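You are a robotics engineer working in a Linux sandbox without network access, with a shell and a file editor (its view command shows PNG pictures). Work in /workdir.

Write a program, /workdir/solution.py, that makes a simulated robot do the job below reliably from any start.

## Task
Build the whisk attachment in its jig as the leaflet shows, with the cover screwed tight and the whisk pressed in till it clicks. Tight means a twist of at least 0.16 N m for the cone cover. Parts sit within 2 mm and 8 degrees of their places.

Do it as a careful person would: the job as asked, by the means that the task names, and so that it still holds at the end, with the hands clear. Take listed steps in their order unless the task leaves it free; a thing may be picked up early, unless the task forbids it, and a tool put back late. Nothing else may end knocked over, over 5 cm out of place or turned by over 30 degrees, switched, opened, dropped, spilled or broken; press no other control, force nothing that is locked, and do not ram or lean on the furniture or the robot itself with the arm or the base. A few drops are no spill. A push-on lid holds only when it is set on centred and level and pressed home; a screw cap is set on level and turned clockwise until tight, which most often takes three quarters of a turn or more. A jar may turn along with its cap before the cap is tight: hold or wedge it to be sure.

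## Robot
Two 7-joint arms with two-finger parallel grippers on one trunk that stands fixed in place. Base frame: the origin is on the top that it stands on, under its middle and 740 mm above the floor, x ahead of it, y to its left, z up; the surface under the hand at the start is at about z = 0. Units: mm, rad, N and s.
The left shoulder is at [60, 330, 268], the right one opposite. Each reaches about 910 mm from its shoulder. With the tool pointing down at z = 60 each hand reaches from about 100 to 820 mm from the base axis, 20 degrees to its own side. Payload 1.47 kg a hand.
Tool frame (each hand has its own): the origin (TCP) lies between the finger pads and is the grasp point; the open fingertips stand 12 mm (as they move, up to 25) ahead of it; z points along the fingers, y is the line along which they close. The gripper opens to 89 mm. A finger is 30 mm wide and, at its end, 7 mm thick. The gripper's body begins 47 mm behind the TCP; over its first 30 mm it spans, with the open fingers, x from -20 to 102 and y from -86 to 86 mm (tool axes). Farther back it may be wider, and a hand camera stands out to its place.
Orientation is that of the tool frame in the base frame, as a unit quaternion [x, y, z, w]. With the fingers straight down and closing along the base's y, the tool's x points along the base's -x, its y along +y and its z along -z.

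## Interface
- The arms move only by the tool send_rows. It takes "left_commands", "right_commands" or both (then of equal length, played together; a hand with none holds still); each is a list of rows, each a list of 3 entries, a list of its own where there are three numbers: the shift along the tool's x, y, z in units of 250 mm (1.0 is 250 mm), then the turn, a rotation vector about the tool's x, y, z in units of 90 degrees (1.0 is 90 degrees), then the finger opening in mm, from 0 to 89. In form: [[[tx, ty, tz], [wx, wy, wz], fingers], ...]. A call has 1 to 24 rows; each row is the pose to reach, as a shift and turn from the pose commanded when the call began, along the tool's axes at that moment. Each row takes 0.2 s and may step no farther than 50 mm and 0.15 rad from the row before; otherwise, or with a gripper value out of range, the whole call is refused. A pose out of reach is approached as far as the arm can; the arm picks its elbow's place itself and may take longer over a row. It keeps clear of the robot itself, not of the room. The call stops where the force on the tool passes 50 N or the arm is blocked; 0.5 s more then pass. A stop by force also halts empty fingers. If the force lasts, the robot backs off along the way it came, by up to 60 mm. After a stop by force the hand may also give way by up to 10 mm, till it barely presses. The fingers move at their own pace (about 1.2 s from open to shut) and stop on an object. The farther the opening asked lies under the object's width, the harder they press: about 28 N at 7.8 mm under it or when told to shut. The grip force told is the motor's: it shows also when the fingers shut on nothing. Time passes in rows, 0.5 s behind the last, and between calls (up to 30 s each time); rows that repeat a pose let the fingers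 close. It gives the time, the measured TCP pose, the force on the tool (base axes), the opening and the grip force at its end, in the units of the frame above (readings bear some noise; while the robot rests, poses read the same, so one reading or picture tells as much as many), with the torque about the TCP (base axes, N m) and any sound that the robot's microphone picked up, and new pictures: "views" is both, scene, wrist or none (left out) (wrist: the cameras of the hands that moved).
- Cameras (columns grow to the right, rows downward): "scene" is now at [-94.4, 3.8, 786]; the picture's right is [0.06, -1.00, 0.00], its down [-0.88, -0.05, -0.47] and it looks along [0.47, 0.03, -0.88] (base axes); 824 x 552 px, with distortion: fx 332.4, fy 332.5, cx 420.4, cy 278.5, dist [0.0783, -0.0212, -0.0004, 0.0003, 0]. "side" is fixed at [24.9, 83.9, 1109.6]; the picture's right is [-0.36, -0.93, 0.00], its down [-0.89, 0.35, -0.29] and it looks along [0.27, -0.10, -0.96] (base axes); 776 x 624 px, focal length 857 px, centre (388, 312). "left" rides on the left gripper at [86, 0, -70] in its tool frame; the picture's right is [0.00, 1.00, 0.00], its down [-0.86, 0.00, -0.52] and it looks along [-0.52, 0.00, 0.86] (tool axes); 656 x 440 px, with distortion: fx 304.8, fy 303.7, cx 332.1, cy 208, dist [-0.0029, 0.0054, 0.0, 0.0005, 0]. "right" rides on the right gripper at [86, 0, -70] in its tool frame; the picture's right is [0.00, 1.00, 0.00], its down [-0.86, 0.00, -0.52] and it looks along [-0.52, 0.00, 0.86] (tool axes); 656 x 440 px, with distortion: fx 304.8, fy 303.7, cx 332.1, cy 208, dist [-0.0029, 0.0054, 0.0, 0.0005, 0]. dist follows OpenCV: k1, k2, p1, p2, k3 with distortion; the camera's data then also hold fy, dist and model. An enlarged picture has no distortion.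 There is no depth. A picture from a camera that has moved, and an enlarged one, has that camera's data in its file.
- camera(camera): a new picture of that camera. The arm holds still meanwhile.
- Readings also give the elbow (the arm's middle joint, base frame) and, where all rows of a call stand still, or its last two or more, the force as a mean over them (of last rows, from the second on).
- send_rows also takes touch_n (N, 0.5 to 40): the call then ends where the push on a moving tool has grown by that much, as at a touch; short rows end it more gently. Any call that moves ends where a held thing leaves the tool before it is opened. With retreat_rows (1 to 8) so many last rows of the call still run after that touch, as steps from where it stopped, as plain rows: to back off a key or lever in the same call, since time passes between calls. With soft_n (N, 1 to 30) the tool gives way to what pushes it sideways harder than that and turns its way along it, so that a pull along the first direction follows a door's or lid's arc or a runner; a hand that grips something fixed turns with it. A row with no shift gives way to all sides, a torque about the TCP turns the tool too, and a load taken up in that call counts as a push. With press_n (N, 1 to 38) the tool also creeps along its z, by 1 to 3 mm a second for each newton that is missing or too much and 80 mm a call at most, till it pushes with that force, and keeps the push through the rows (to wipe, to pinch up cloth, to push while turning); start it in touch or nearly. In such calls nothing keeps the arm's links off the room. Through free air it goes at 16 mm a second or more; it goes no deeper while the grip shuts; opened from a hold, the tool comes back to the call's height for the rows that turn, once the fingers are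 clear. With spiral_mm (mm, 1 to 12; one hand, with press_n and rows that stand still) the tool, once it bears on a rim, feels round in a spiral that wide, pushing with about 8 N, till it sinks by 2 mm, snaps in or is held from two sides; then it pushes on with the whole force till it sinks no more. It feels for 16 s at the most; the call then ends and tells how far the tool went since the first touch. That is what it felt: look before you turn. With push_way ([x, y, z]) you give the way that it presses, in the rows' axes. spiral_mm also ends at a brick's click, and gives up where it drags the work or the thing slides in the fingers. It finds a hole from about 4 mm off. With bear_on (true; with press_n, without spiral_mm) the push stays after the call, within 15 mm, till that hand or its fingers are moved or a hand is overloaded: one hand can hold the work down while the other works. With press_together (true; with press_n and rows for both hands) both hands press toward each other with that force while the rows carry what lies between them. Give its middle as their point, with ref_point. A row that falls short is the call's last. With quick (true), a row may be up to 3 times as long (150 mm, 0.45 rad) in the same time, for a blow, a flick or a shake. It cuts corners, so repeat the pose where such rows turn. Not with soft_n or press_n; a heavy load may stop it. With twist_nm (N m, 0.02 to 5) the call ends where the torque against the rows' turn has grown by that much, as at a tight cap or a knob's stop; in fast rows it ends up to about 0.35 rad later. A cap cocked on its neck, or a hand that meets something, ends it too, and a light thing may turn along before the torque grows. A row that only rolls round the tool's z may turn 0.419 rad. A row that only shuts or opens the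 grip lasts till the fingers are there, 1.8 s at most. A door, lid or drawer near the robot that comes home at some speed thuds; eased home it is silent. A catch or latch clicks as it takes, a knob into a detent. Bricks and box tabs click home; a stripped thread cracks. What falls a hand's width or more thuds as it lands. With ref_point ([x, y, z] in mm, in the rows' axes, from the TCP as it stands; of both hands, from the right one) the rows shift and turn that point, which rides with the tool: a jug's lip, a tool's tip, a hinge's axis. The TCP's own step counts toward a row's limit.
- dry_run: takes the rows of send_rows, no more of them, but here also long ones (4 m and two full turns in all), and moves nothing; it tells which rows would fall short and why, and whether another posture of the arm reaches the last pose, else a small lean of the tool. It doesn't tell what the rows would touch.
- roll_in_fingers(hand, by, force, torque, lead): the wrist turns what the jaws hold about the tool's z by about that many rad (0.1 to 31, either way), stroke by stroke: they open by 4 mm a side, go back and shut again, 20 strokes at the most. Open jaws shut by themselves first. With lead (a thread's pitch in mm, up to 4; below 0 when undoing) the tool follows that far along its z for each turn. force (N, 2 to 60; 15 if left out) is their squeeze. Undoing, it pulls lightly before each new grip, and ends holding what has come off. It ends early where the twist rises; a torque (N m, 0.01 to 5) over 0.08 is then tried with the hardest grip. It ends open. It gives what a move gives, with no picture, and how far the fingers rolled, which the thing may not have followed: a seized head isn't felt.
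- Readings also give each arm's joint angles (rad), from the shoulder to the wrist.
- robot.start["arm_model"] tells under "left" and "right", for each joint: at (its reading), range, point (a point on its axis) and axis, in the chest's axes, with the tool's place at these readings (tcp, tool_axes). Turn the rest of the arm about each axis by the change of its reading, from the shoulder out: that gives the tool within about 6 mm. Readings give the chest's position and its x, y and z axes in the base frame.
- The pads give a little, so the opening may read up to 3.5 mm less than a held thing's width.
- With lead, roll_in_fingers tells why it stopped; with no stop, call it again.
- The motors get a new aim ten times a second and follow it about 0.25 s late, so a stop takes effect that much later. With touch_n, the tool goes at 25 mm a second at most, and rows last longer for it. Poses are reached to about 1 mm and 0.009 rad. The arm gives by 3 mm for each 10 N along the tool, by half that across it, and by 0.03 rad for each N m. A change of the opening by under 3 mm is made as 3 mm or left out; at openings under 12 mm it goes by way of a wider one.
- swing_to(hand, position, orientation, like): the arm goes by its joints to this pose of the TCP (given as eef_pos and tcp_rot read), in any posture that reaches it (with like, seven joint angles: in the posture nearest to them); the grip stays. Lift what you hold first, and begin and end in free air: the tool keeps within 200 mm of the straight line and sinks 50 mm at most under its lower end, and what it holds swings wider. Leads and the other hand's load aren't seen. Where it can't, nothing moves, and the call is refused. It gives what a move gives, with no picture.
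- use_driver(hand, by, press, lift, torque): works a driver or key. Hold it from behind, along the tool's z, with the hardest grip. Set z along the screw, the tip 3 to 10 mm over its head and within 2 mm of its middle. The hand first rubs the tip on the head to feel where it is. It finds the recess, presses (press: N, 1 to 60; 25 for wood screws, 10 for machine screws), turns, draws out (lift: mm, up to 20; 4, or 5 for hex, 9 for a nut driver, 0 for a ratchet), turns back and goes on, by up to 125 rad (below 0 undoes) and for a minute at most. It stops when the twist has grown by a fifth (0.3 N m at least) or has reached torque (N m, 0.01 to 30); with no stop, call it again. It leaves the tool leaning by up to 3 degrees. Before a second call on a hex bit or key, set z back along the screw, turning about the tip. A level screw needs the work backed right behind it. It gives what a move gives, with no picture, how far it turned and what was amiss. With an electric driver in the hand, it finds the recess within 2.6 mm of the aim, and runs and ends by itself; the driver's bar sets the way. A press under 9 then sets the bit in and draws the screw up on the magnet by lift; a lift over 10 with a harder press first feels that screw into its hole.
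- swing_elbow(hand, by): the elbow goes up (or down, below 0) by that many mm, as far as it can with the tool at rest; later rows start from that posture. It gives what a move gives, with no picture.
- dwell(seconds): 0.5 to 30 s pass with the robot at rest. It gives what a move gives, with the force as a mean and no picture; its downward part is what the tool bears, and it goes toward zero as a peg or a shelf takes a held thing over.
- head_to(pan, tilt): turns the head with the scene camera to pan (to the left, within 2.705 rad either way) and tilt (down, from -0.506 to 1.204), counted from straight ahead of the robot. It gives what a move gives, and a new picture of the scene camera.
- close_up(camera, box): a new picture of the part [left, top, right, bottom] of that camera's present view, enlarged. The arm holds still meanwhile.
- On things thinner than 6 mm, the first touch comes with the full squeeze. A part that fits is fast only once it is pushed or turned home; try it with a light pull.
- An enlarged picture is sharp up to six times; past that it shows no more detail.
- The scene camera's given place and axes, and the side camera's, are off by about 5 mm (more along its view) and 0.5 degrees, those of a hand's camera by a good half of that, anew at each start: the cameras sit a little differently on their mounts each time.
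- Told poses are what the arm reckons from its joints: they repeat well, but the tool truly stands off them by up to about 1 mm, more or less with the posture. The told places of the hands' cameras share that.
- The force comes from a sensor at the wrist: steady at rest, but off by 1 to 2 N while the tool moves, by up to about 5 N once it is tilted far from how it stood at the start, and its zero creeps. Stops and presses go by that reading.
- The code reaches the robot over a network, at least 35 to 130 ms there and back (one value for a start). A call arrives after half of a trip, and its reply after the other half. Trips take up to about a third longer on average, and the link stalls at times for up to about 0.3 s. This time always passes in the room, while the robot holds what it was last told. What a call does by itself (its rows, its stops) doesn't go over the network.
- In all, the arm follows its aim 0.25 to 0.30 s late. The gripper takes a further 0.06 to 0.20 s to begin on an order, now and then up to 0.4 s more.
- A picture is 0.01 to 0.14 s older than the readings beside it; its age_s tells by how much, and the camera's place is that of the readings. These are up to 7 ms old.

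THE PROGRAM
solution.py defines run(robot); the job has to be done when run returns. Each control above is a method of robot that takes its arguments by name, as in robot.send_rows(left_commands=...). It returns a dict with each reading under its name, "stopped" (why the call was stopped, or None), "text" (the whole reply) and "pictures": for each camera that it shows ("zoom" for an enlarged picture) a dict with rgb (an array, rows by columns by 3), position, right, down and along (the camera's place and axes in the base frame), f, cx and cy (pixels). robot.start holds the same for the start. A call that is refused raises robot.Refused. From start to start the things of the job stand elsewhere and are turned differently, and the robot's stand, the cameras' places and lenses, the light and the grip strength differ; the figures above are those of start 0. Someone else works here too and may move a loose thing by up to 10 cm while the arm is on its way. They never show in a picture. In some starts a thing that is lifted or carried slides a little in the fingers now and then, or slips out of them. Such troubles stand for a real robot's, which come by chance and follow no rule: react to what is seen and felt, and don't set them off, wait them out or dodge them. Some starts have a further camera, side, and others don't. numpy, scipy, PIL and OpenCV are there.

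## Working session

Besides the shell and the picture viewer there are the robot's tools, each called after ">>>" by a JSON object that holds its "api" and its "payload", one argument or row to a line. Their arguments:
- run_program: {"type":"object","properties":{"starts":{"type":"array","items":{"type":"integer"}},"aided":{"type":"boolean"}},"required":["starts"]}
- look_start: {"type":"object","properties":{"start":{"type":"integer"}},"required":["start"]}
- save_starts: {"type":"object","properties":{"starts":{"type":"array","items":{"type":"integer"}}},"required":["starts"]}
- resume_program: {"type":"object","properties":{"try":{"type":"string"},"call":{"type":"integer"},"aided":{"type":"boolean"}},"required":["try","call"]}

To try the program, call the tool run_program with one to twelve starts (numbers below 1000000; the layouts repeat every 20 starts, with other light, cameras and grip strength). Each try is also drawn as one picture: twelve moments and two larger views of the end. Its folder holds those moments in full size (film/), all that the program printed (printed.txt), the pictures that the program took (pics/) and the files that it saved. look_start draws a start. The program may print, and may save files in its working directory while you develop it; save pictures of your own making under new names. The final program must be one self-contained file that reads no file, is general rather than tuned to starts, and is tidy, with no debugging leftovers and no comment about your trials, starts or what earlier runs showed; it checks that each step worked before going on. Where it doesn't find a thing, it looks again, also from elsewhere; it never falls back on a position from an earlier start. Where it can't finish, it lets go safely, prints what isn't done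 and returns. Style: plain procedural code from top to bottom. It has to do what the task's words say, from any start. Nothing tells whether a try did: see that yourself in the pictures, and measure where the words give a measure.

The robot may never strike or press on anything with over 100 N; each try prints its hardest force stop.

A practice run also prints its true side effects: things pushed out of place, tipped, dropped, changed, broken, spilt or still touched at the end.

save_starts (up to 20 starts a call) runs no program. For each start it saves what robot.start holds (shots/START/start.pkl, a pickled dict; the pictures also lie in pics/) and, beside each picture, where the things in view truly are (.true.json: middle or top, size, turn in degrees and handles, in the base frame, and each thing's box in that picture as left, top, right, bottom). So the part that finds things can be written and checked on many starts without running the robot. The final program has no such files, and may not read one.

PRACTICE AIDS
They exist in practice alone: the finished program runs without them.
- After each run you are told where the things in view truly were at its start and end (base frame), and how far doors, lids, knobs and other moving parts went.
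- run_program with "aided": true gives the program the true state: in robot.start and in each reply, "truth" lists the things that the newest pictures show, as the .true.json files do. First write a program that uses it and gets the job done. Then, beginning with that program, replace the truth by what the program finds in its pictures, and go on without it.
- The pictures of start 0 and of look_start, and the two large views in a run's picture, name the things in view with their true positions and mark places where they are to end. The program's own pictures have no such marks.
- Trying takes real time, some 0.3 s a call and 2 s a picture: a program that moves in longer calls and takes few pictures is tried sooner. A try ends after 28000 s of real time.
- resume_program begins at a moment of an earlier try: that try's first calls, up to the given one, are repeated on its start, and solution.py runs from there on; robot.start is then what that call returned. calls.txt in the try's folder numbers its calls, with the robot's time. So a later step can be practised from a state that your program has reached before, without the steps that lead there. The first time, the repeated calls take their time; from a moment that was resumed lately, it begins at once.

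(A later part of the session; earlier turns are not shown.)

```bash
cd /workdir; cat dev/src/60_steps.py
```

```text
# ---------------------------------------------------------------- taking things and putting them down

STEEPEST_LEAN = 1.2
FINGER_ROOM = 1.5


def held_pose(hand):
    """Where the held part is now."""
    (position, axes), (offset, rotation) = measured_frame(hand), state[hand]["held"]["pose"]
    return position + axes @ offset, axes @ rotation


def note_held(hand, name, pose):
    position, axes = measured_frame(hand)
    state[hand]["held"] = dict(name=name, pose=((pose[0] - position) @ axes, axes.T @ pose[1]),
                               width=reading(hand, "width"))
    state["last had"][name] = position


def carrying(hand, position, yaw, lean):
    """The hand's pose that brings the middle of the held part's underside to position."""
    pose = np.array([0, 0, 0, yaw, lean])
    return np.r_[position - tool_axes(pose) @ state[hand]["held"]["pose"][0], yaw, lean]


def upright_lean(hand):
    """The lean at which the held part stands upright.  One held crosswise counts as taken from its far end."""
    axis = state[hand]["held"]["pose"][1][:, 2]
    return np.arctan2(axis[0], -axis[2]) if abs(axis[1]) < 0.3 else -QUARTER


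def sideways_yaws(hand, point):
    """Yaws at which the wrist stays high while the fingers lean far over."""
    return azimuth(hand, point) + SIDE[hand] * np.radians([115, 95, 75, 135])


def whisk_yaws(hand):
    """The yaws at which this hand has room to hold the whisk upright over the jig."""
    spot = state["jig"][0]
    poses = [np.r_[spot + spin(yaw) @ [20, 0, 100], yaw, 1.45] for yaw in sideways_yaws(hand, spot)]
    return [pose[3] for pose in poses
            if arm_room(hand, pose) > 20 and clearance(hand_points(pose, 40), state["furniture"]) > 20]


def holds_on(thing):
    """The ways to have the thing between the fingers, each with its price.  A hold gives a height on the thing and
    its width there, how far that point lies from the middle of the fingertips' end (edge: along the tool's x; depth:
    behind it), the fingers' turn from closing across the thing, their lean, and how far they may stay short (play).
    A fallen thing is best taken at the fingers' far edge, so that it can be set on its foot."""
    part, holds = PARTS[thing["name"]], []
    leans = {0: 0, -0.2: 60, -0.4: 65, 0.4: 70, -0.7: 75, 0.7: 80, 0.95: 120, STEEPEST_LEAN: 220}
    if upright(thing["pose"]):
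        edges = [(lean, np.clip(-30 * lean, -13, 10), price) for lean, price in leans.items()]
        return [dict(height=part["hold"], width=part["width"], edge=edge, depth=0, turn=0, lean=lean, play=2.5,
                     price=price) for lean, edge, price in edges + [(-0.5, -9, 100), (-0.7, -9, 110)]]
    for rank, (height, width) in enumerate(part["waists"]):
        holds.append(dict(height=height, width=width, turn=0, price=40 * rank ** 2, play=min(6, width / 5),
                          edge=min(height, 11) - 15, depth=min(7, 2 + width / 5)))
    if thing["name"] == "whisk":
        holds = [dict(hold, depth=4 + hold["width"] / 5, play=hold["play"] + 2) for hold in holds]
    else:
        leans = {-0.45: 0, -0.3: 20, -0.15: 40, 0: 60, 0.4: 150, 0.8: 200}
        for turn in np.arange(1, 8) * TURN / 16 if thing["name"] in SAME_AT_BOTH_ENDS else [QUARTER]:
            width = abs(np.cos(turn)) * holds[0]["width"] + np.sin(turn) * part["height"]
            if abs(thing["pose"][1][2, 2]) < 0.25:
                holds.append(dict(holds[0], height=part["height"] / 2, width=width, edge=-7 - 3 * np.sin(turn) ** 4,
                                  turn=turn, price=260 + 60 * abs(np.sin(2 * turn))))
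    return [dict(hold, lean=lean, price=hold["price"] + price) for hold in holds for lean, price in leans.items()]


def grasp_pose(thing, hold, yaw, blocks):
    """Where the hand takes the thing, and how far it had to keep over that for the bench and what lies low on it."""
    pose, point = np.array([0, 0, 0, yaw, hold["lean"]]), along(thing["pose"], hold["height"])
    pose[:3] = point - tool_axes(pose) @ [hold["edge"], 0, tip_reach(hold["width"]) - hold["depth"]]
    points = np.vstack([hand_points(pose, hold["width"] + more) for more in (0, 14)])
    lift = max(0, lift_needed(points, blocks[blocks[:, 3] < point[2] + 1], 1) + 1.4)
    return raised(pose, lift), lift


def grasp_yaws(thing, hold):
    """A yaw at which the fingers close across the thing, and the step to the next such yaw.  A cup that is upside
    down is taken with its lugs aslant: they are then neither under the fingers nor on the bench when it is turned."""
    position, rotation = thing["pose"]
    if askew(thing["pose"]):
        return bearing_of(-rotation[:, 2]) + hold["turn"], TURN / 2
    if thing["name"] == "cup" and lying(thing["pose"]):
        return bearing_of(rotation[:, 0]) + TURN / 8, QUARTER
    return azimuth(nearer_hand(position), position), TURN / 20


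def grasp_choices(thing):
    """The ways to take the thing, the best first."""
    middle, blocks, choices = middle_of(thing["name"], thing["pose"]), obstacles(but=thing), []
    blocks = blocks[gaps(middle[None], blocks)[0] < 290]
    for hand, hold in itertools.product(SIDE, holds_on(thing)):
        toll = np.linalg.norm(middle[:2] - SHOULDER[hand]) / 10 + hold["price"]
        toll += 150 * (thing["name"] == "whisk" and not whisk_yaws(hand))
        for yaw in wrist_yaws(hand, middle, *grasp_yaws(thing, hold)):
            pose, lift = grasp_pose(thing, hold, yaw, blocks)
            room, axis = arm_room(hand, pose), pointing(thing["name"], thing["pose"], -spin(yaw)[:, 0])[1][:, 2]
            backwards = lying(thing["pose"]) and spin(yaw)[:, 0] @ axis > 0.5
            if room < -8 or lift > hold["play"] or ruled_out(hand, pose):
                continue
            cost = (toll + 200 * backwards + max(0, 40 - room) + 8 * max(0, 10 - room)
                    + 4 * abs(yaw - easy_yaw(hand, state["jig"][0])))
            for opening, more in ((hold["width"] + 14, 0), (hold["width"] + 7, 10)):
                gap = min(clearance(hand_points(pose, wide), blocks) for wide in (opening, hold["width"]))
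                more += 4 * max(0, 10 - gap) + 500 * (gap < FINGER_ROOM) + 60 * max(0, -gap)
                choices.append(dict(cost=cost + more, gap=gap, hand=hand, pose=pose, opening=opening, hold=hold))
    return sorted(choices, key=lambda choice: choice["cost"])


def first_to_take(thing):
    """The thing itself or, where others lie on the jig or leave the fingers no room, the one to put aside first."""
    others = [(other, discs(other["name"], other["pose"])) for other in state["loose"] if other is not thing]
    jig, own, chain = np.array([[*state["jig"][0][:2], 58, 0]]), discs(thing["name"], thing["pose"]), []
    thing = next((other for other, blocks in others
                  if apart(blocks, jig) < 0 or other["name"] == "whisk" and apart(blocks, own) < 15), thing)
    while thing and len(chain) < 3:
        choices, own = grasp_choices(thing), discs(thing["name"], thing["pose"])
        chain.append((choices[0]["gap"] if choices else -99, thing))
        others = [(other, blocks) for other, blocks in others if other is not thing]
        if choices:
            points = hand_points(choices[0]["pose"], choices[0]["opening"])
            thing = next((other for other, blocks in others if clearance(points, blocks) < FINGER_ROOM), None)
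        else:
            thing = next((other for other, blocks in others if apart(blocks, own) < 30), None)
    return max(chain, key=first)[1]


def best_grasp(robot, thing):
    """The best way to take the thing that the robot says it can reach, if there is one."""
    refusals = sum(len(state[hand]["out of reach"]) for hand in SIDE)
    for choice in grasp_choices(thing):
        if sum(len(state[hand]["out of reach"]) for hand in SIDE) > refusals + 25:
            break
        park(robot, OTHER[choice["hand"]])
        if in_reach(robot, choice["hand"], choice["pose"], choice["opening"]):
            return choice
    return None


def choose_grasp(robot, thing):
    """How to take the thing.  Where no way seems open, it is first measured from where an arm has room."""
    spot = middle_of(thing["name"], thing["pose"])
    choice, hand = best_grasp(robot, thing), nearer_hand(spot)
    if choice is None:
        poses = [lifted_clear(hand, np.r_[(spot + spin(yaw) @ [back, 0, 0])[:2], 150, yaw, 0], OPEN, 30)
                 for back in (50, -50, -140) for yaw in wrist_yaws(hand, spot, 0, TURN / 12)]
        park(robot, OTHER[hand])
        travel(robot, hand, max(poses, key=lambda pose: min(arm_room(hand, pose), 25) - pose[2] / 10), OPEN, rest=3)
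        inspect(robot, hand, thing)
        choice = best_grasp(robot, thing)
    if choice is None:
        state["looked in vain"].append((thing["name"], spot))
        raise Trouble(f"no hand reaches the {thing['name']}")
    return choice["hand"], choice["pose"], choice["opening"], choice["hold"], choice["gap"]


def part_view(robot, hand, name, pose, margin):
    """A picture from the hand of the place where a part should be, with the fitted parts that may hide it."""
    part = PARTS[name]
    span = min(part["height"], 90)
    view = hand_view(robot, hand, along(pose, span / 2), part["radius"] + 0.3 * span + margin)
    view["solids"] = [(thing["name"], thing["pose"]) for thing in state["fitted"] if thing["pose"] is not pose
                      and np.linalg.norm(thing["pose"][0][:2] - pose[0][:2]) < 80]
    return view


def inspect(robot, hand, thing):
    """Measures the loose thing from close by, standing or not."""
    name, spot = thing["name"], middle_of(thing["name"], thing["pose"])
    view = part_view(robot, hand, name, thing["pose"], 14)
    if name == "whisk":
        merit, pose = search_whisk(view, spot, bearing_of(thing["pose"][1][:, 2]), obstacles(but=thing))
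        pose, _ = fit(view, name, pose, rise=1, lean=0.01)
    else:
        floor = spot[2] - middle_of(name, resting(name, 0 * spot, 0, QUARTER - tilt(thing["pose"][1])))[2]
        merit, pose = search_closely(view, name, [np.r_[spot[:2], floor * (floor > 3)]], 14, thing)
        if merit < 0.8:
            known, _ = locate(view, name, thing["pose"], 10, rise=1, lean=0.05)
            merit, pose = max((merit, pose), (merit_of(view, name, known), known), key=first)
    if merit < 0.5:
        state["looked in vain"].append((name, spot))
        state["last had"].setdefault(name, spot)
        raise Trouble(f"the {name} isn't where it was seen")
    thing["pose"] = pointing(name, pose, thing["pose"][1][:, 2])


def grip(robot, hand, name, found, height, width):
    """Shuts the fingers on the part, which they draw into their middle."""
    opening = width - PARTS[name]["squeeze"] if "squeeze" in PARTS[name] else SHUT
    send(robot, hand, still(opening))
    if opening and reading(hand, "grasp_force") < 1:
        send(robot, hand, still(opening + 5))
        send(robot, hand, still(opening - 0.7))
    if not width - 4 < reading(hand, "width") < width + 8:
        let_go(robot, hand)
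        raise Trouble(f"the fingers didn't shut on the {name}")
    position, axes = measured_frame(hand)
    drawn = found[0] + axes[:, 1] * ((position - along(found, height)) @ axes[:, 1])
    note_held(hand, name, pointing(name, (drawn, found[1]), axes[:, 0]))


def let_go(robot, hand):
    """Opens the fingers a little and lifts them off."""
    state[hand]["held"] = None
    send(robot, hand, still(min(reading(hand, "width") + 4.5, OPEN)))
    move(robot, hand, [raised(here(hand), 8)], step=8)
    send(robot, hand, still(min(reading(hand, "width") + 5, OPEN), 1))


def gauge_height(robot, hand, pose):
    """Touches the bench with the open fingertips, and sets them truly as high over it as the pose has them."""
    tips = hand_points(pose, reading(hand, "width"))[:, 2].min()
    move(robot, hand, [raised(pose, -tips - 2.5)], step=2, touch_n=3)
    move(robot, hand, [raised(here(hand), max(0, min(tips, pose[2] + 0.5 - here(hand)[2])))], step=2.5, rest=1)


def take(robot, wanted):
    """Takes the loose thing, or else what is in its way, after a look from close by.  Gives the hand and the name."""
    for _ in range(4):
        thing = first_to_take(wanted)
        name, (hand, pose, opening, hold, gap) = thing["name"], choose_grasp(robot, thing)
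        top, before = discs(name, thing["pose"])[:, 3].max(), thing["pose"][1][:, 2]
        hover = raised(pose, top + 24 - hand_points(pose, opening)[:, 2].min())
        travel(robot, hand, lifted_clear(hand, hover, opening, 10), opening)
        inspect(robot, hand, thing)
        (yaw, period), blocks = grasp_yaws(thing, hold), obstacles(but=thing)
        turn = wrap(yaw - pose[3], period)
        pose, lift = grasp_pose(thing, hold, pose[3] + turn, blocks)
        if (thing["pose"][1][:, 2] @ before > 0.93 and abs(turn) < 0.4 and lift < hold["play"] + 1
                and clearance(hand_points(pose, opening), blocks) > min(0, gap - 2)):
            break
    else:
        raise Trouble(f"the fingers have no room at the {name}")
    near = raised(pose, min(top, pose[2] + 10) + 5 - hand_points(pose, opening)[:, 2].min())
    near = lifted_clear(hand, near, opening, 3)
    if not move(robot, hand, [np.r_[pose[:2], here(hand)[2] - 8, pose[3:]], near], step=20):
        move(robot, hand, [pose], step=5, touch_n=4)
    if here(hand)[2] > pose[2] + 2.5:
        state[hand]["out of reach"].append(pose)
        raise Trouble(f"the fingers didn't get down to the {name}")
    if upright(thing["pose"]) and hold["height"] < 6 and hold["lean"] == 0:
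        gauge_height(robot, hand, pose)
    grip(robot, hand, name, thing["pose"], hold["height"], hold["width"])
    state.update(loose=[other for other in state["loose"] if other is not thing], untouched=False)
    return hand, name


def check_held(robot, hand):
    """Measures how the part sits in the fingers, where it may have slid or tipped."""
    name, guess = state[hand]["held"]["name"], held_pose(hand)
    part, across = PARTS[name], measured_frame(hand)[1][:, 1]
    view = dict(part_view(robot, hand, name, guess, 7), solids=[])
    squeeze = ("squeeze" in part) * (1 - (reading(hand, "width") + 0.35) / part["width"])
    squash = np.eye(3) - squeeze * np.outer(across, across)
    rise, tries = {"seal": 0.01, "whisk": 0.6}.get(name, 2), []
    for tip in np.array([0, -0.2, 0.2, -0.45, 0.45]) * (0.1 if name == "whisk" else 1):
        position, rotation = nudged(guess, np.r_[0, 0, 0, tip * across], min(part["height"] / 2, 26))
        pose, share = locate(view, name, (position, squash @ rotation), 8 if tries else 4, rise, 0.03)
        tries.append((share, pose))
        if share > (0.55 if name == "whisk" else 0.68):
            break
    share, (position, rotation) = max(tries, key=first)
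    if share < 0.45:
        raise Trouble(f"the {name} isn't to be seen in the fingers")
    u, _, v = np.linalg.svd(np.linalg.inv(squash) @ rotation)
    note_held(hand, name, (position, u @ v))
    if name == "whisk":
        offset, rotation = state[hand]["held"]["pose"]
< truncated lines 274-381 >
...(robot, hand, np.r_[jig[0][:2], top[2]], 34)
    if things[0]["name"] == "planet" and locate(view, "planet", things[0]["pose"], 2.5)[1] < 0.6:
        follow_planets(view, things)
    seen = False
    for thing in things:
        view["solids"] = [(other["name"], other["pose"]) for other in state["fitted"] if other is not thing]
        view["solids"].append((held["name"], held_pose(hand)))
        guess = (np.r_[thing["pose"][0][:2], PARTS[thing["name"]]["seat"]], spin(heading(thing["pose"][1])))
        pose, share = locate(view, thing["name"], guess, 3, rise=1.5)
        seen = seen or share > 0.25
        if share > 0.35:
            thing["pose"] = pose
    if not seen:
        raise Trouble(f"the {things[0]['name']} isn't in its place")


def mean_angle(angles, folds):
    return np.angle(np.exp(1j * folds * np.array(angles)).sum()) / folds


def place_of(hand, name):
    """Where the part goes: the middle of its underside, and the heading it needs (None, if any will do)."""
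    jig, seat = state[hand]["jig"], PARTS[name]["seat"]
    if name == "cup":
        return np.r_[jig[0][:2], seat], heading(jig[1]) + QUARTER
    poses = [thing["pose"] for thing in mates(name)]
    if name == "planet":
        sun, carrier = poses
        taken = [thing["pose"][0][:2] for thing in state["fitted"] if thing["name"] == "planet"]
        pins = [(carrier[0] + carrier[1] @ spot)[:2] for spot in PIN_SPOTS]
        pin = min((pin for pin in pins if all(np.linalg.norm(pin - spot) > 8 for spot in taken)),
                  key=lambda pin: abs(wrap(bearing_of(pin - carrier[0][:2]) - heading(jig[1]) - 1)))
        return np.r_[pin, seat], 2 * bearing_of(pin - sun[0][:2]) - heading(sun[1]) + TURN / 24
    middle = np.mean([along(pose, PARTS[thing["name"]]["height"]) for pose, thing in zip(poses, mates(name))], 0)
    angles = [bearing_of(pose[0] - middle) for pose in poses]
    turn = None
    if name == "ring gear":
        turn = mean_angle([angle + (heading(pose[1]) - angle) / 3 for angle, pose in zip(angles, poses)], 36)
    if name == "spindle":
        turn = mean_angle(angles, 3)
    return np.r_[middle[:2], seat], turn


def fitting_yaw(hand, name, spot, turn, near):
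    """The hand's yaw for fitting the held part, as near as can be to the given one."""
    if turn is None:
        return near
    now = heading(tool_axes([0, 0, 0, 0, upright_lean(hand)]) @ state[hand]["held"]["pose"][1])
    yaws = wrist_yaws(hand, spot, turn - now, TURN / PARTS[name]["folds"])
    if name == "planet":
        slant = np.abs(wrap(yaws - bearing_of(spot - last_fitted("carrier")["pose"][0]), TURN / 2))
        yaws = yaws[np.abs(slant - np.radians(50)) <= np.radians(15.1)]
    return yaws[np.abs(yaws - near).argmin()]


def line_up(robot, hand, turned):
    """Brings the held part beside its place, measures both, and takes it over the place.  The hand stands so much
    turned from its easiest yaw.  Gives its pose with the part seated."""
    name, width = state[hand]["held"]["name"], reading(hand, "width")
    spot, turn = place_of(hand, name)
    yaw = fitting_yaw(hand, name, spot, turn, easy_yaw(hand, spot) + SIDE[hand] * turned)
    back = spin(yaw) @ [max(35, PARTS[name]["radius"] + 16), 0, 0]
    look = carrying(hand, np.r_[spot[:2], stack_top() + 12] + back, yaw, 0)
    travel(robot, hand, lifted_clear(hand, look, width, 6))
    check_held(robot, hand)
    if abs(upright_lean(hand)) > 0.2:
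        raise Trouble(f"the {name} has tipped in the fingers")
    measure_mates(robot, hand)
    spot, turn = place_of(hand, name)
    lean = upright_lean(hand) if abs(upright_lean(hand)) > 0.06 else 0
    seated = carrying(hand, spot, fitting_yaw(hand, name, spot, turn, yaw), lean)
    over = raised(seated, stack_top() + 4 - spot[2])
    stopped = move(robot, hand, [np.r_[over[:2], here(hand)[2], over[3:]], over], step=20, rest=2)
    if stopped:
        raise Trouble(stopped)
    return seated


def lower(robot, hand, seated):
    """Lowers the held part into its place, feeling for the way in where it catches.  Says whether it went in."""
    part = PARTS[state[hand]["held"]["name"]]
    goal = raised(seated, part.get("release", part["seat"] - 1.5) - part["seat"])
    depth = seated[2] + part.get("release", part.get("thread", part["seat"])) - part["seat"] + 1.8
    depth += 4 * ("squeeze" in part)
    move(robot, hand, [goal], step=3, touch_n=7)
    if here(hand)[2] > depth:
        send(robot, hand, still(state[hand]["opening"], 4), press_n=8, spiral_mm=2)
    if here(hand)[2] > depth:
        move(robot, hand, [np.r_[here(hand)[:2], goal[2:]]], step=3, touch_n=7)
    return here(hand)[2] <= depth


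def look_at_fitted(robot, hand, name, pose):
    """Looks with the empty hand, from a second side if need be, for the part at this pose on the jig.
    Gives where it is (None, if it isn't there) and whether that is its place."""
    top, seen = max(stack_top(), pose[0][2] + PARTS[name]["height"]), None
    nearest = here(hand)[3] if np.linalg.norm(here(hand)[:2] - pose[0][:2]) < 60 else easy_yaw(hand, pose[0])
    for yaw in (nearest, nearest + np.sign(easy_yaw(hand, pose[0]) + SIDE[hand] - nearest)):
        look = np.r_[pose[0][:2], top + 40, yaw, 0] + np.r_[spin(yaw) @ [38, 0, 0], 0, 0]
        if np.linalg.norm(here(hand)[:2] - pose[0][:2]) < 60:
            move(robot, hand, [raised(here(hand), look[2] - here(hand)[2]), look], step=25, rest=2)
        else:
            travel(robot, hand, look, OPEN)
        view = part_view(robot, hand, name, pose, 6)
        for rise in (0, 5):
            found, share = locate(view, name, (pose[0] + rise * UP, pose[1]), 3, rise=3, lean=0.03)
            if share > 0.5 and abs(found[0][2] - pose[0][2] - 0.6) < 2 and tilt(found[1]) < 0.11:
                return found, True
            if share > 0.6:
                seen = found
        if seen is None and name != "cup":
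            merit, found = search_closely(view, name, [pose[0]], 10)
            seen = found if merit > 0.6 and tilt(found[1]) < 1.15 else None
    return seen, False


def stroke_seal(robot, hand, pose):
    """Strokes the high side of a seal that is cocked on the spindle's tip down and outward with the shut fingers."""
    slope = UP - pose[1][:, 2] * pose[1][2, 2]
    crest = along(pose, PARTS["seal"]["height"]) + SEAL_RIM * slope / np.linalg.norm(slope)
    level = along(last_fitted("spindle")["pose"], PARTS["spindle"]["height"] + 0.7)
    level = level + SEAL_RIM * spin(bearing_of(slope))[:, 0]
    start, end = (np.r_[point + tip_reach(SHUT) * UP, here(hand)[3], 0] for point in (crest, level))
    start[2] = max(start[2], end[2])
    move(robot, hand, [raised(start, 8)], SHUT, rest=5)
    move(robot, hand, [raised(start, 1), end], step=1.5, touch_n=10)
    move(robot, hand, [raised(here(hand), 8)], step=8)
    send(robot, hand, still(30))


def settle(robot, hand, name, pose):
    """Looks at a part that should be at this pose on the jig, and levels it if it is the seal and cocked.
    Gives where it is (None, if it isn't there) and whether that is its place."""
    found, sits = look_at_fitted(robot, hand, name, pose)
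    for _ in range(3):
        if name == "seal" and found and not sits and tilt(found[1]) > 0.05:
            stroke_seal(robot, hand, found)
            found, sits = look_at_fitted(robot, hand, name, pose)
    return found, sits


def fit_part(robot, hand):
    """Fits the held part and checks that it sits; where it doesn't, it is taken up and tried from another side."""
    name = state[hand]["held"]["name"]
    part = PARTS[name]
    for turned in (0, 0.7, -0.6, 1.4):
        seated = line_up(robot, hand, turned)
        if lower(robot, hand, seated):
            released, (position, rotation) = here(hand), held_pose(hand)
            height = position[2] if name == "cover" else part["seat"]
            let_go(robot, hand)
            found, sits = settle(robot, hand, name, (np.r_[position[:2], height], spin(heading(rotation))))
            if sits:
                note_fitted(name, found)
                return
            if found is None:
                raise Trouble(f"the {name} isn't in its place")
            again = released + np.r_[middle_of(name, found) - middle_of(name, (position, rotation)), 0, 0]
            if askew(found):
                yaws = wrist_yaws(hand, position, bearing_of(found[1][:, 2]), TURN / 2)
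                again[3] = yaws[np.abs(yaws - again[3]).argmin()]
            move(robot, hand, [np.r_[again[:2], here(hand)[2], again[3:]]], part["width"] + 7, step=20, rest=2)
            move(robot, hand, [again], step=4, touch_n=3)
            grip(robot, hand, name, found, part["hold"], part["width"])
        move(robot, hand, [lifted_clear(hand, here(hand), reading(hand, "width"), 6)], step=5)
    raise Trouble(f"the {name} doesn't go in")


def look_in_place(robot, name):
    """Looks whether a part that isn't on the bench has got into its place, or is caught over it.  Says whether so."""
    hand = nearer_hand(state["jig"][0])
    spot, turn = place_of(hand, name)
    park(robot, OTHER[hand])
    found, sits = settle(robot, hand, name, (np.r_[spot[:2], PARTS[name].get("thread", spot[2])], spin(turn or 0)))
    if sits:
        note_fitted(name, found)
    elif found:
        state["loose"].append(dict(name=name, pose=found))
    return bool(found)


def twist_on(robot, hand, zero):
    """Turns the held cover on in small steps while the twist is rising.  Says whether it got tight."""
    for _ in range(5):
        roll(robot, hand, 0.08, 0.04, SHUT, press_n=5)
        if reading(hand, "wrist_torque")[2] - zero >= TIGHT:
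            return True
    return False


def screw_cover(robot):
    """Turns the cover clockwise, stroke by stroke, until it is tight, and looks whether it is down."""
    hand = min(SIDE, key=lambda hand: np.linalg.norm(here(hand)[:2] - state["jig"][0][:2]))
    cover, part = last_fitted("cover"), PARTS["cover"]
    spot, opening, tight = cover["pose"][0], part["width"] + 9, False
    start = azimuth(hand, spot) + np.radians(168 * SIDE[hand] + 145)
    park(robot, OTHER[hand])
    for strokes in range(8):
        height = max(part["seat"], part["thread"] - THREAD_LEAD * state["turned"] / TURN)
        pose = np.r_[spot[:2], height + part["hold"] + tip_reach(part["width"]), start, 0]
        if strokes:
            move(robot, hand, [np.r_[pose[:3], here(hand)[3], 0]], opening)
            roll(robot, hand, here(hand)[3] - start, 0.41, opening)
        else:
            travel(robot, hand, raised(pose, 50), opening)
        if move(robot, hand, [pose], step=5, touch_n=4, rest=1) and here(hand)[2] > pose[2] + 2:
            raise Trouble("the fingers met something on the way to the cover")
        zero = reading(hand, "wrist_torque")[2]
        send(robot, hand, still(SHUT))
        angle, rate = (5.0, 0.4) if state["turned"] < 6 else (3.5, 0.15)
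        stopped = roll(robot, hand, angle, rate, SHUT, press_n=5, twist_nm=0.15)
        tight = (stopped or reading(hand, "wrist_torque")[2] - zero > 0.1) and twist_on(robot, hand, zero)
        state["turned"] += start - here(hand)[3]
        send(robot, hand, still(opening))
        if tight:
            break
    found, sits = look_at_fitted(robot, hand, "cover", (np.r_[spot[:2], part["seat"]], np.eye(3)))
    if not (tight and sits):
        raise Trouble("the cover isn't screwed down tight")
    cover["pose"], state["tight"] = found, True


def press(robot, hand, force):
    """Pushes straight down with that force.  Says whether a click was heard."""
    way = (-UP @ measured_frame(hand)[1]).tolist()
    send(robot, hand, still(state[hand]["opening"], 6), press_n=force, push_way=way)
    return any(sound in str(state["readings"].get("heard")) for sound in ("snap", "click"))


def insert_whisk(robot, hand):
    """Stands the held whisk in the spindle and presses on it until it clicks, or slides in the fingers."""
    spot = place_of(hand, "whisk")[0]
    for yaw in whisk_yaws(hand):
        beside = np.r_[spot[:2], stack_top() + 10] + spin(yaw) @ [45, 55 * SIDE[hand], 0]
        look = carrying(hand, beside, yaw, upright_lean(hand))
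        if in_reach(robot, hand, look, SHUT):
            break
    else:
        raise Trouble("the hand can't hold the whisk over the spindle")
    for _ in range(3):
        travel(robot, hand, look)
        check_whisk(robot, hand)
        check_held(robot, hand)
        measure_mates(robot, hand)
        seated = carrying(hand, place_of(hand, "whisk")[0], yaw, upright_lean(hand))
        move(robot, hand, [raised(seated, 22), raised(seated, 15)], step=20, rest=2)
        move(robot, hand, [raised(seated, -4)], step=2, touch_n=3)
        if here(hand)[2] > seated[2] + 5:
            way = (-UP @ measured_frame(hand)[1]).tolist()
            send(robot, hand, still(SHUT, 4), press_n=8, spiral_mm=3, push_way=way)
            move(robot, hand, [np.r_[here(hand)[:2], seated[2] - 4, seated[3:]]], step=2, touch_n=3)
        if here(hand)[2] < seated[2] + 5:
            break
        move(robot, hand, [raised(here(hand), 12)], step=4)
    else:
        raise Trouble("the whisk doesn't go in")
    check_whisk(robot, hand)
    touching, (position, rotation) = here(hand), held_pose(hand)
    for force in (14, 20, 23, 26, 30):
        state["clicked"] = press(robot, hand, force)
        if state["clicked"] or here(hand)[2] < touching[2] - 4:
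            break
    pose = (np.r_[position[:2], PARTS["whisk"]["seat"]], spin(heading(rotation)))
    state["fitted"].append(dict(name="whisk", pose=pose))
    state[hand]["held"] = None
    move(robot, hand, [np.r_[touching[:2], here(hand)[2] + 1, touching[3:]]], 40, rest=3)
    clear = raised(touching, 4)
    move(robot, hand, [clear, clear, clear - np.r_[75 * tool_axes(clear)[:, 2], 0, 0]], step=15, rest=2)
    found, share = locate(part_view(robot, hand, "whisk", pose, 4), "whisk", pose, 3, rise=3, lean=0.03)
    if share < 0.5 or abs(found[0][2] - pose[0][2]) > 4 or tilt(found[1]) > 0.12:
        state["fitted"].pop()
        state["clicked"] = False
        raise Trouble("the whisk doesn't stand in the spindle")
    last_fitted("whisk")["pose"] = found


def press_whisk_from_above(robot):
    """Takes the top of the whisk's balloon between the fingertips and presses on it until it clicks."""
    hand = min(SIDE, key=lambda hand: np.linalg.norm(here(hand)[:2] - state["jig"][0][:2]))
    spot = place_of(hand, "whisk")[0]
    top = np.r_[spot + UP * (PARTS["whisk"]["height"] + tip_reach(16)), easy_yaw(hand, spot), 0]
    park(robot, OTHER[hand])
    travel(robot, hand, raised(top, 15), 16)
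    move(robot, hand, [raised(top, -12)], step=2, touch_n=3)
    state["clicked"] = any(press(robot, hand, force) for force in (14, 22, 28, 34))
    move(robot, hand, [here(hand)], 36, rest=2)
    move(robot, hand, [raised(top, 25)], step=8)
    if not state["clicked"]:
        raise Trouble("the whisk didn't click")
```

```bash
cd /workdir; cat dev/src/70_job.py; cat dev/replay.py; ls runs/054_start223 | head -30; grep -n "" runs/054_start223/log.txt | awk -F: '$1>0' | tail -n 260 | cut -c1-200 | head -5
```

```text
# ---------------------------------------------------------------- the job

MOST_TROUBLES = 14


def begin(robot):
    state.clear()
    state.update({"readings": robot.start, "jig": None, "pan": 0.0, "furniture": np.zeros((0, 4)), "loose": [],
                  "fitted": [], "looked in vain": [], "surveyed": False, "whisk moved": False, "turned": 0.0,
                  "untouched": False, "last had": {}, "tight": False, "clicked": False, "head error": np.zeros(3)})
    for hand in SIDE:
        picture = robot.start["pictures"][hand]
        state[hand] = dict(yaw=0.0, opening=OPEN, mount=np.zeros(6), jig=None, held=None,
                           size=np.array(picture["rgb"].shape[1::-1], float),
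                           lens=dict(focal=np.full(2, picture["f"]), centre=np.array([picture["cx"], picture["cy"]])))
        state[hand]["out of reach"] = []


def found_again(robot, name):
    """Looks for a part that got lost while it was handled: in its place, on the jig and where it was lost.
    Says whether there is such a part and it was found."""
    if name == "whisk" or name not in missing_parts() or name not in state["last had"]:
        return False
    return look_in_place(robot, name) or any(look_closely(robot, name, centre)
                                             for centre in (state["jig"][0], state["last had"][name]))


def seek(robot, name):
    """Looks for a part that the head's camera didn't show: all round, and under the whisk."""
    may_hide = loose_ones("whisk") and not state["whisk moved"]
    if (name in state["last had"] or not may_hide) and look_around(robot, name):
        return
    if not may_hide:
        state["looked in vain"] = []
        raise Trouble(f"the {name} is nowhere to be seen")
    hand, taken = take(robot, loose_ones("whisk")[0])
    put_down(robot, hand)
    state["whisk moved"] = taken == "whisk"


def next_part(robot, name):
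    """Fits the next part, or sets down anew what is in its way or wasn't taken as fitting needs."""
    thing = min(loose_ones(name), key=lambda thing: np.linalg.norm(thing["pose"][0] - state["jig"][0]))
    hand, taken = take(robot, thing)
    lean = upright_lean(hand)
    if taken == name != "whisk" and abs(lean) < 0.12:
        fit_part(robot, hand)
    elif taken == name == "whisk" and 1.3 < lean < 1.65 and reading(hand, "width") < 20 and whisk_yaws(hand):
        insert_whisk(robot, hand)
    else:
        put_down(robot, hand)


def next_step(robot):
    for hand in SIDE:
        if state[hand]["held"]:
            put_down(robot, hand)
    wanted = ORDER[len(state["fitted"]):][:1]
    if not state["surveyed"] or (wanted and not loose_ones(wanted[0]) and not state["untouched"]):
        survey(robot)
    if len(state["fitted"]) > ORDER.index("cover") and not state["tight"]:
        screw_cover(robot)
    elif not wanted:
        press_whisk_from_above(robot)
    elif found_again(robot, wanted[0]):
        print(f"The {wanted[0]} is found again.")
    elif loose_ones(wanted[0]):
        next_part(robot, wanted[0])
    else:
        seek(robot, wanted[0])


def finish(robot):
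    """Lets go of what a hand still holds, takes both hands clear and says what isn't done."""
    for hand in SIDE:
        try:
            if state[hand]["held"]:
                put_down(robot, hand)
        except (Trouble, robot.Refused):
            move(robot, hand, [raised(here(hand), -here(hand)[2])], step=8, touch_n=3)
            let_go(robot, hand)
        try:
            park(robot, hand)
        except (Trouble, robot.Refused) as trouble:
            print(f"The {hand} hand isn't parked: {trouble}")
    undone = ([f"fit the {name}" for name in ORDER[len(state["fitted"]):]]
              + ["screw the cover tight"] * (not state["tight"]) + ["click the whisk in"] * (not state["clicked"]))
    print("Not done: " + ", ".join(undone) if undone else "Done: the cover is tight and the whisk has clicked in.")


def work(robot):
    troubles = 0
    for _ in range(60):
        if state["clicked"] or troubles == MOST_TROUBLES:
            break
        try:
            next_step(robot)
        except (Trouble, robot.Refused) as trouble:
            print(f"Looking again: {trouble}")
            troubles += 1
            state["surveyed"] = False
    finish(robot)


def run(robot):
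    begin(robot)
    work(robot)
import pickle,glob,cv2,json,os,numpy as np,functools,sys,time
src=''.join(open(f).read() for f in sorted(glob.glob('/workdir/dev/src/*.py'))); exec(src)
@functools.lru_cache(None)
def index(d): return [(f,json.load(open(f))) for f in glob.glob(d+'/pics/*zoom.json')]
@functools.lru_cache(None)
def fits(run): return pickle.load(open(glob.glob(f'/workdir/runs/{run}*')[0]+'/fits.pkl','rb'))
def load(run,k):
    d=glob.glob(f'/workdir/runs/{run}*')[0]; r=[r for r in fits(run) if r['k']==k][0]; V=r['view']
    f,j=min(index(d),key=lambda x:abs(x[1]['f']-V['focal'][0])*10+abs(x[1]['cx']-.5-V['centre'][0])+abs(x[1]['cy']-.5-V['centre'][1])+np.linalg.norm(x[1]['position']-V['eye'])+50*np.linalg.norm(x[1]['right']-V['axes'][:,0]))
    A=V['axes']
    v=make_view(dict(rgb=cv2.imread(f[:-4]+'png')[:,:,::-1],right=A[:,0],down=A[:,1],along=A[:,2],position=V['eye'],f=1,cx=0,cy=0)); v.update(V)
    S=sorted(glob.glob(d+'/state_*.pkl'))
    state['jig']=pickle.load(open(S[0],'rb'))['jig'] if S else (np.array([0,0,8.]),np.eye(3))
    return v,r
def overlay(v,name,pose,text='',zoom=1):
    im=cv2.resize(v['rgb'][:,:,::-1],None,fx=zoom,fy=zoom,interpolation=cv2.INTER_CUBIC); e=seen_edges(v,name,pose)
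    for a,b in (project(v,e[:,:3]@pose[1].T+pose[0])+.5)*zoom-.5: cv2.circle(im,(int(a*8),int(b*8)),6,(0,255,0),-1,cv2.LINE_AA,3)
    cv2.putText(im,text,(100*zoom,20),0,.6,(0,255,255),2); return im
def montage(ims,n=3,W=520):
    ims=[cv2.resize(i[:,(i.shape[1]-int(i.shape[0]*1.1))//2:][:,:int(i.shape[0]*1.1)],(W,int(W/1.1)),interpolation=cv2.INTER_AREA) for i in ims]
    n=min(n,len(ims))
    while len(ims)%n: ims.append(ims[0]*0)
    cv2.imwrite('/workdir/tmp/m.jpg',np.vstack([np.hstack(ims[k:k+n]) for k in range(0,len(ims),n)]),[1,90])
def P_(pose): return ' '.join(f'{v:.1f}' for v in pose[0]) + f" y{np.degrees(bearing_of(pose[1][:, 2]) if lying(pose) else heading(pose[1])):.1f} t{np.degrees(tilt(pose[1])):.1f}"
def wide(run,call):
    v=pickle.load(open(glob.glob(f'/workdir/runs/{run}*')[0]+f'/wide{call:04d}.pkl','rb')); v['image']=cv2.GaussianBlur(16*np.sqrt(v['rgb'].astype(np.float32)+4),(0,0),1.0); return v
def crop(v,name,pose,h=40,text='',size=400):
    c=middle_of(name,pose); p=project(v,c); z=size/2/(pixels_per_mm(v,c)*h); M=np.array([[z,0,size/2-z*p[0]],[0,z,size/2-z*p[1]]])
    im=cv2.warpAffine(np.ascontiguousarray(v['rgb'][:,:,::-1]),M,(size,size),flags=cv2.INTER_CUBIC); e=seen_edges(v,name,pose)
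    for a,b in project(v,e[:,:3]@pose[1].T+pose[0])@M[:,:2].T+M[:,2]: cv2.circle(im,(int(a*8),int(b*8)),6,(0,255,0),-1,cv2.LINE_AA,3)
    cv2.putText(im,text,(5,20),0,.55,(0,255,255),2); return im
def grid(ims,n=4):
    n=min(n,len(ims))
    while len(ims)%n: ims.append(ims[0]*0)
    cv2.imwrite('/workdir/tmp/m.jpg',np.vstack([np.hstack(ims[k:k+n]) for k in range(0,len(ims),n)]),[1,90])
calls.txt
film
film.png
fit001.jpg
fit002.jpg
fit003.jpg
fit004.jpg
fit005.jpg
fit006.jpg
fit007.jpg
fit008.jpg
fit009.jpg
fit010.jpg
fit011.jpg
fit012.jpg
fit013.jpg
fit014.jpg
fit015.jpg
fit016.jpg
fit017.jpg
fit018.jpg
fit019.jpg
fit020.jpg
fit021.jpg
fit022.jpg
fit023.jpg
fit024.jpg
fit025.jpg
fit026.jpg
fit027.jpg
2089:[469]   fit 1729 spacer 343.5 -10.8 0.6 y140.6 t7.0 s 0.84
2090:[470]   srch 1730 spacer 287.7 -0.8 54.5 y0.0 t0.0 s -1.0
2091:[470]   srch 1731 spacer 287.7 24.2 47.3 y0.0 t0.0 s -1.0
2092:[470]   srch 1732 spacer 287.7 49.2 8.0 y0.0 t0.0 s -1.0
2093:[470]   srch 1733 spacer 295.4 -6.0 19.7 y0.0 t0.0 s -1.0
```

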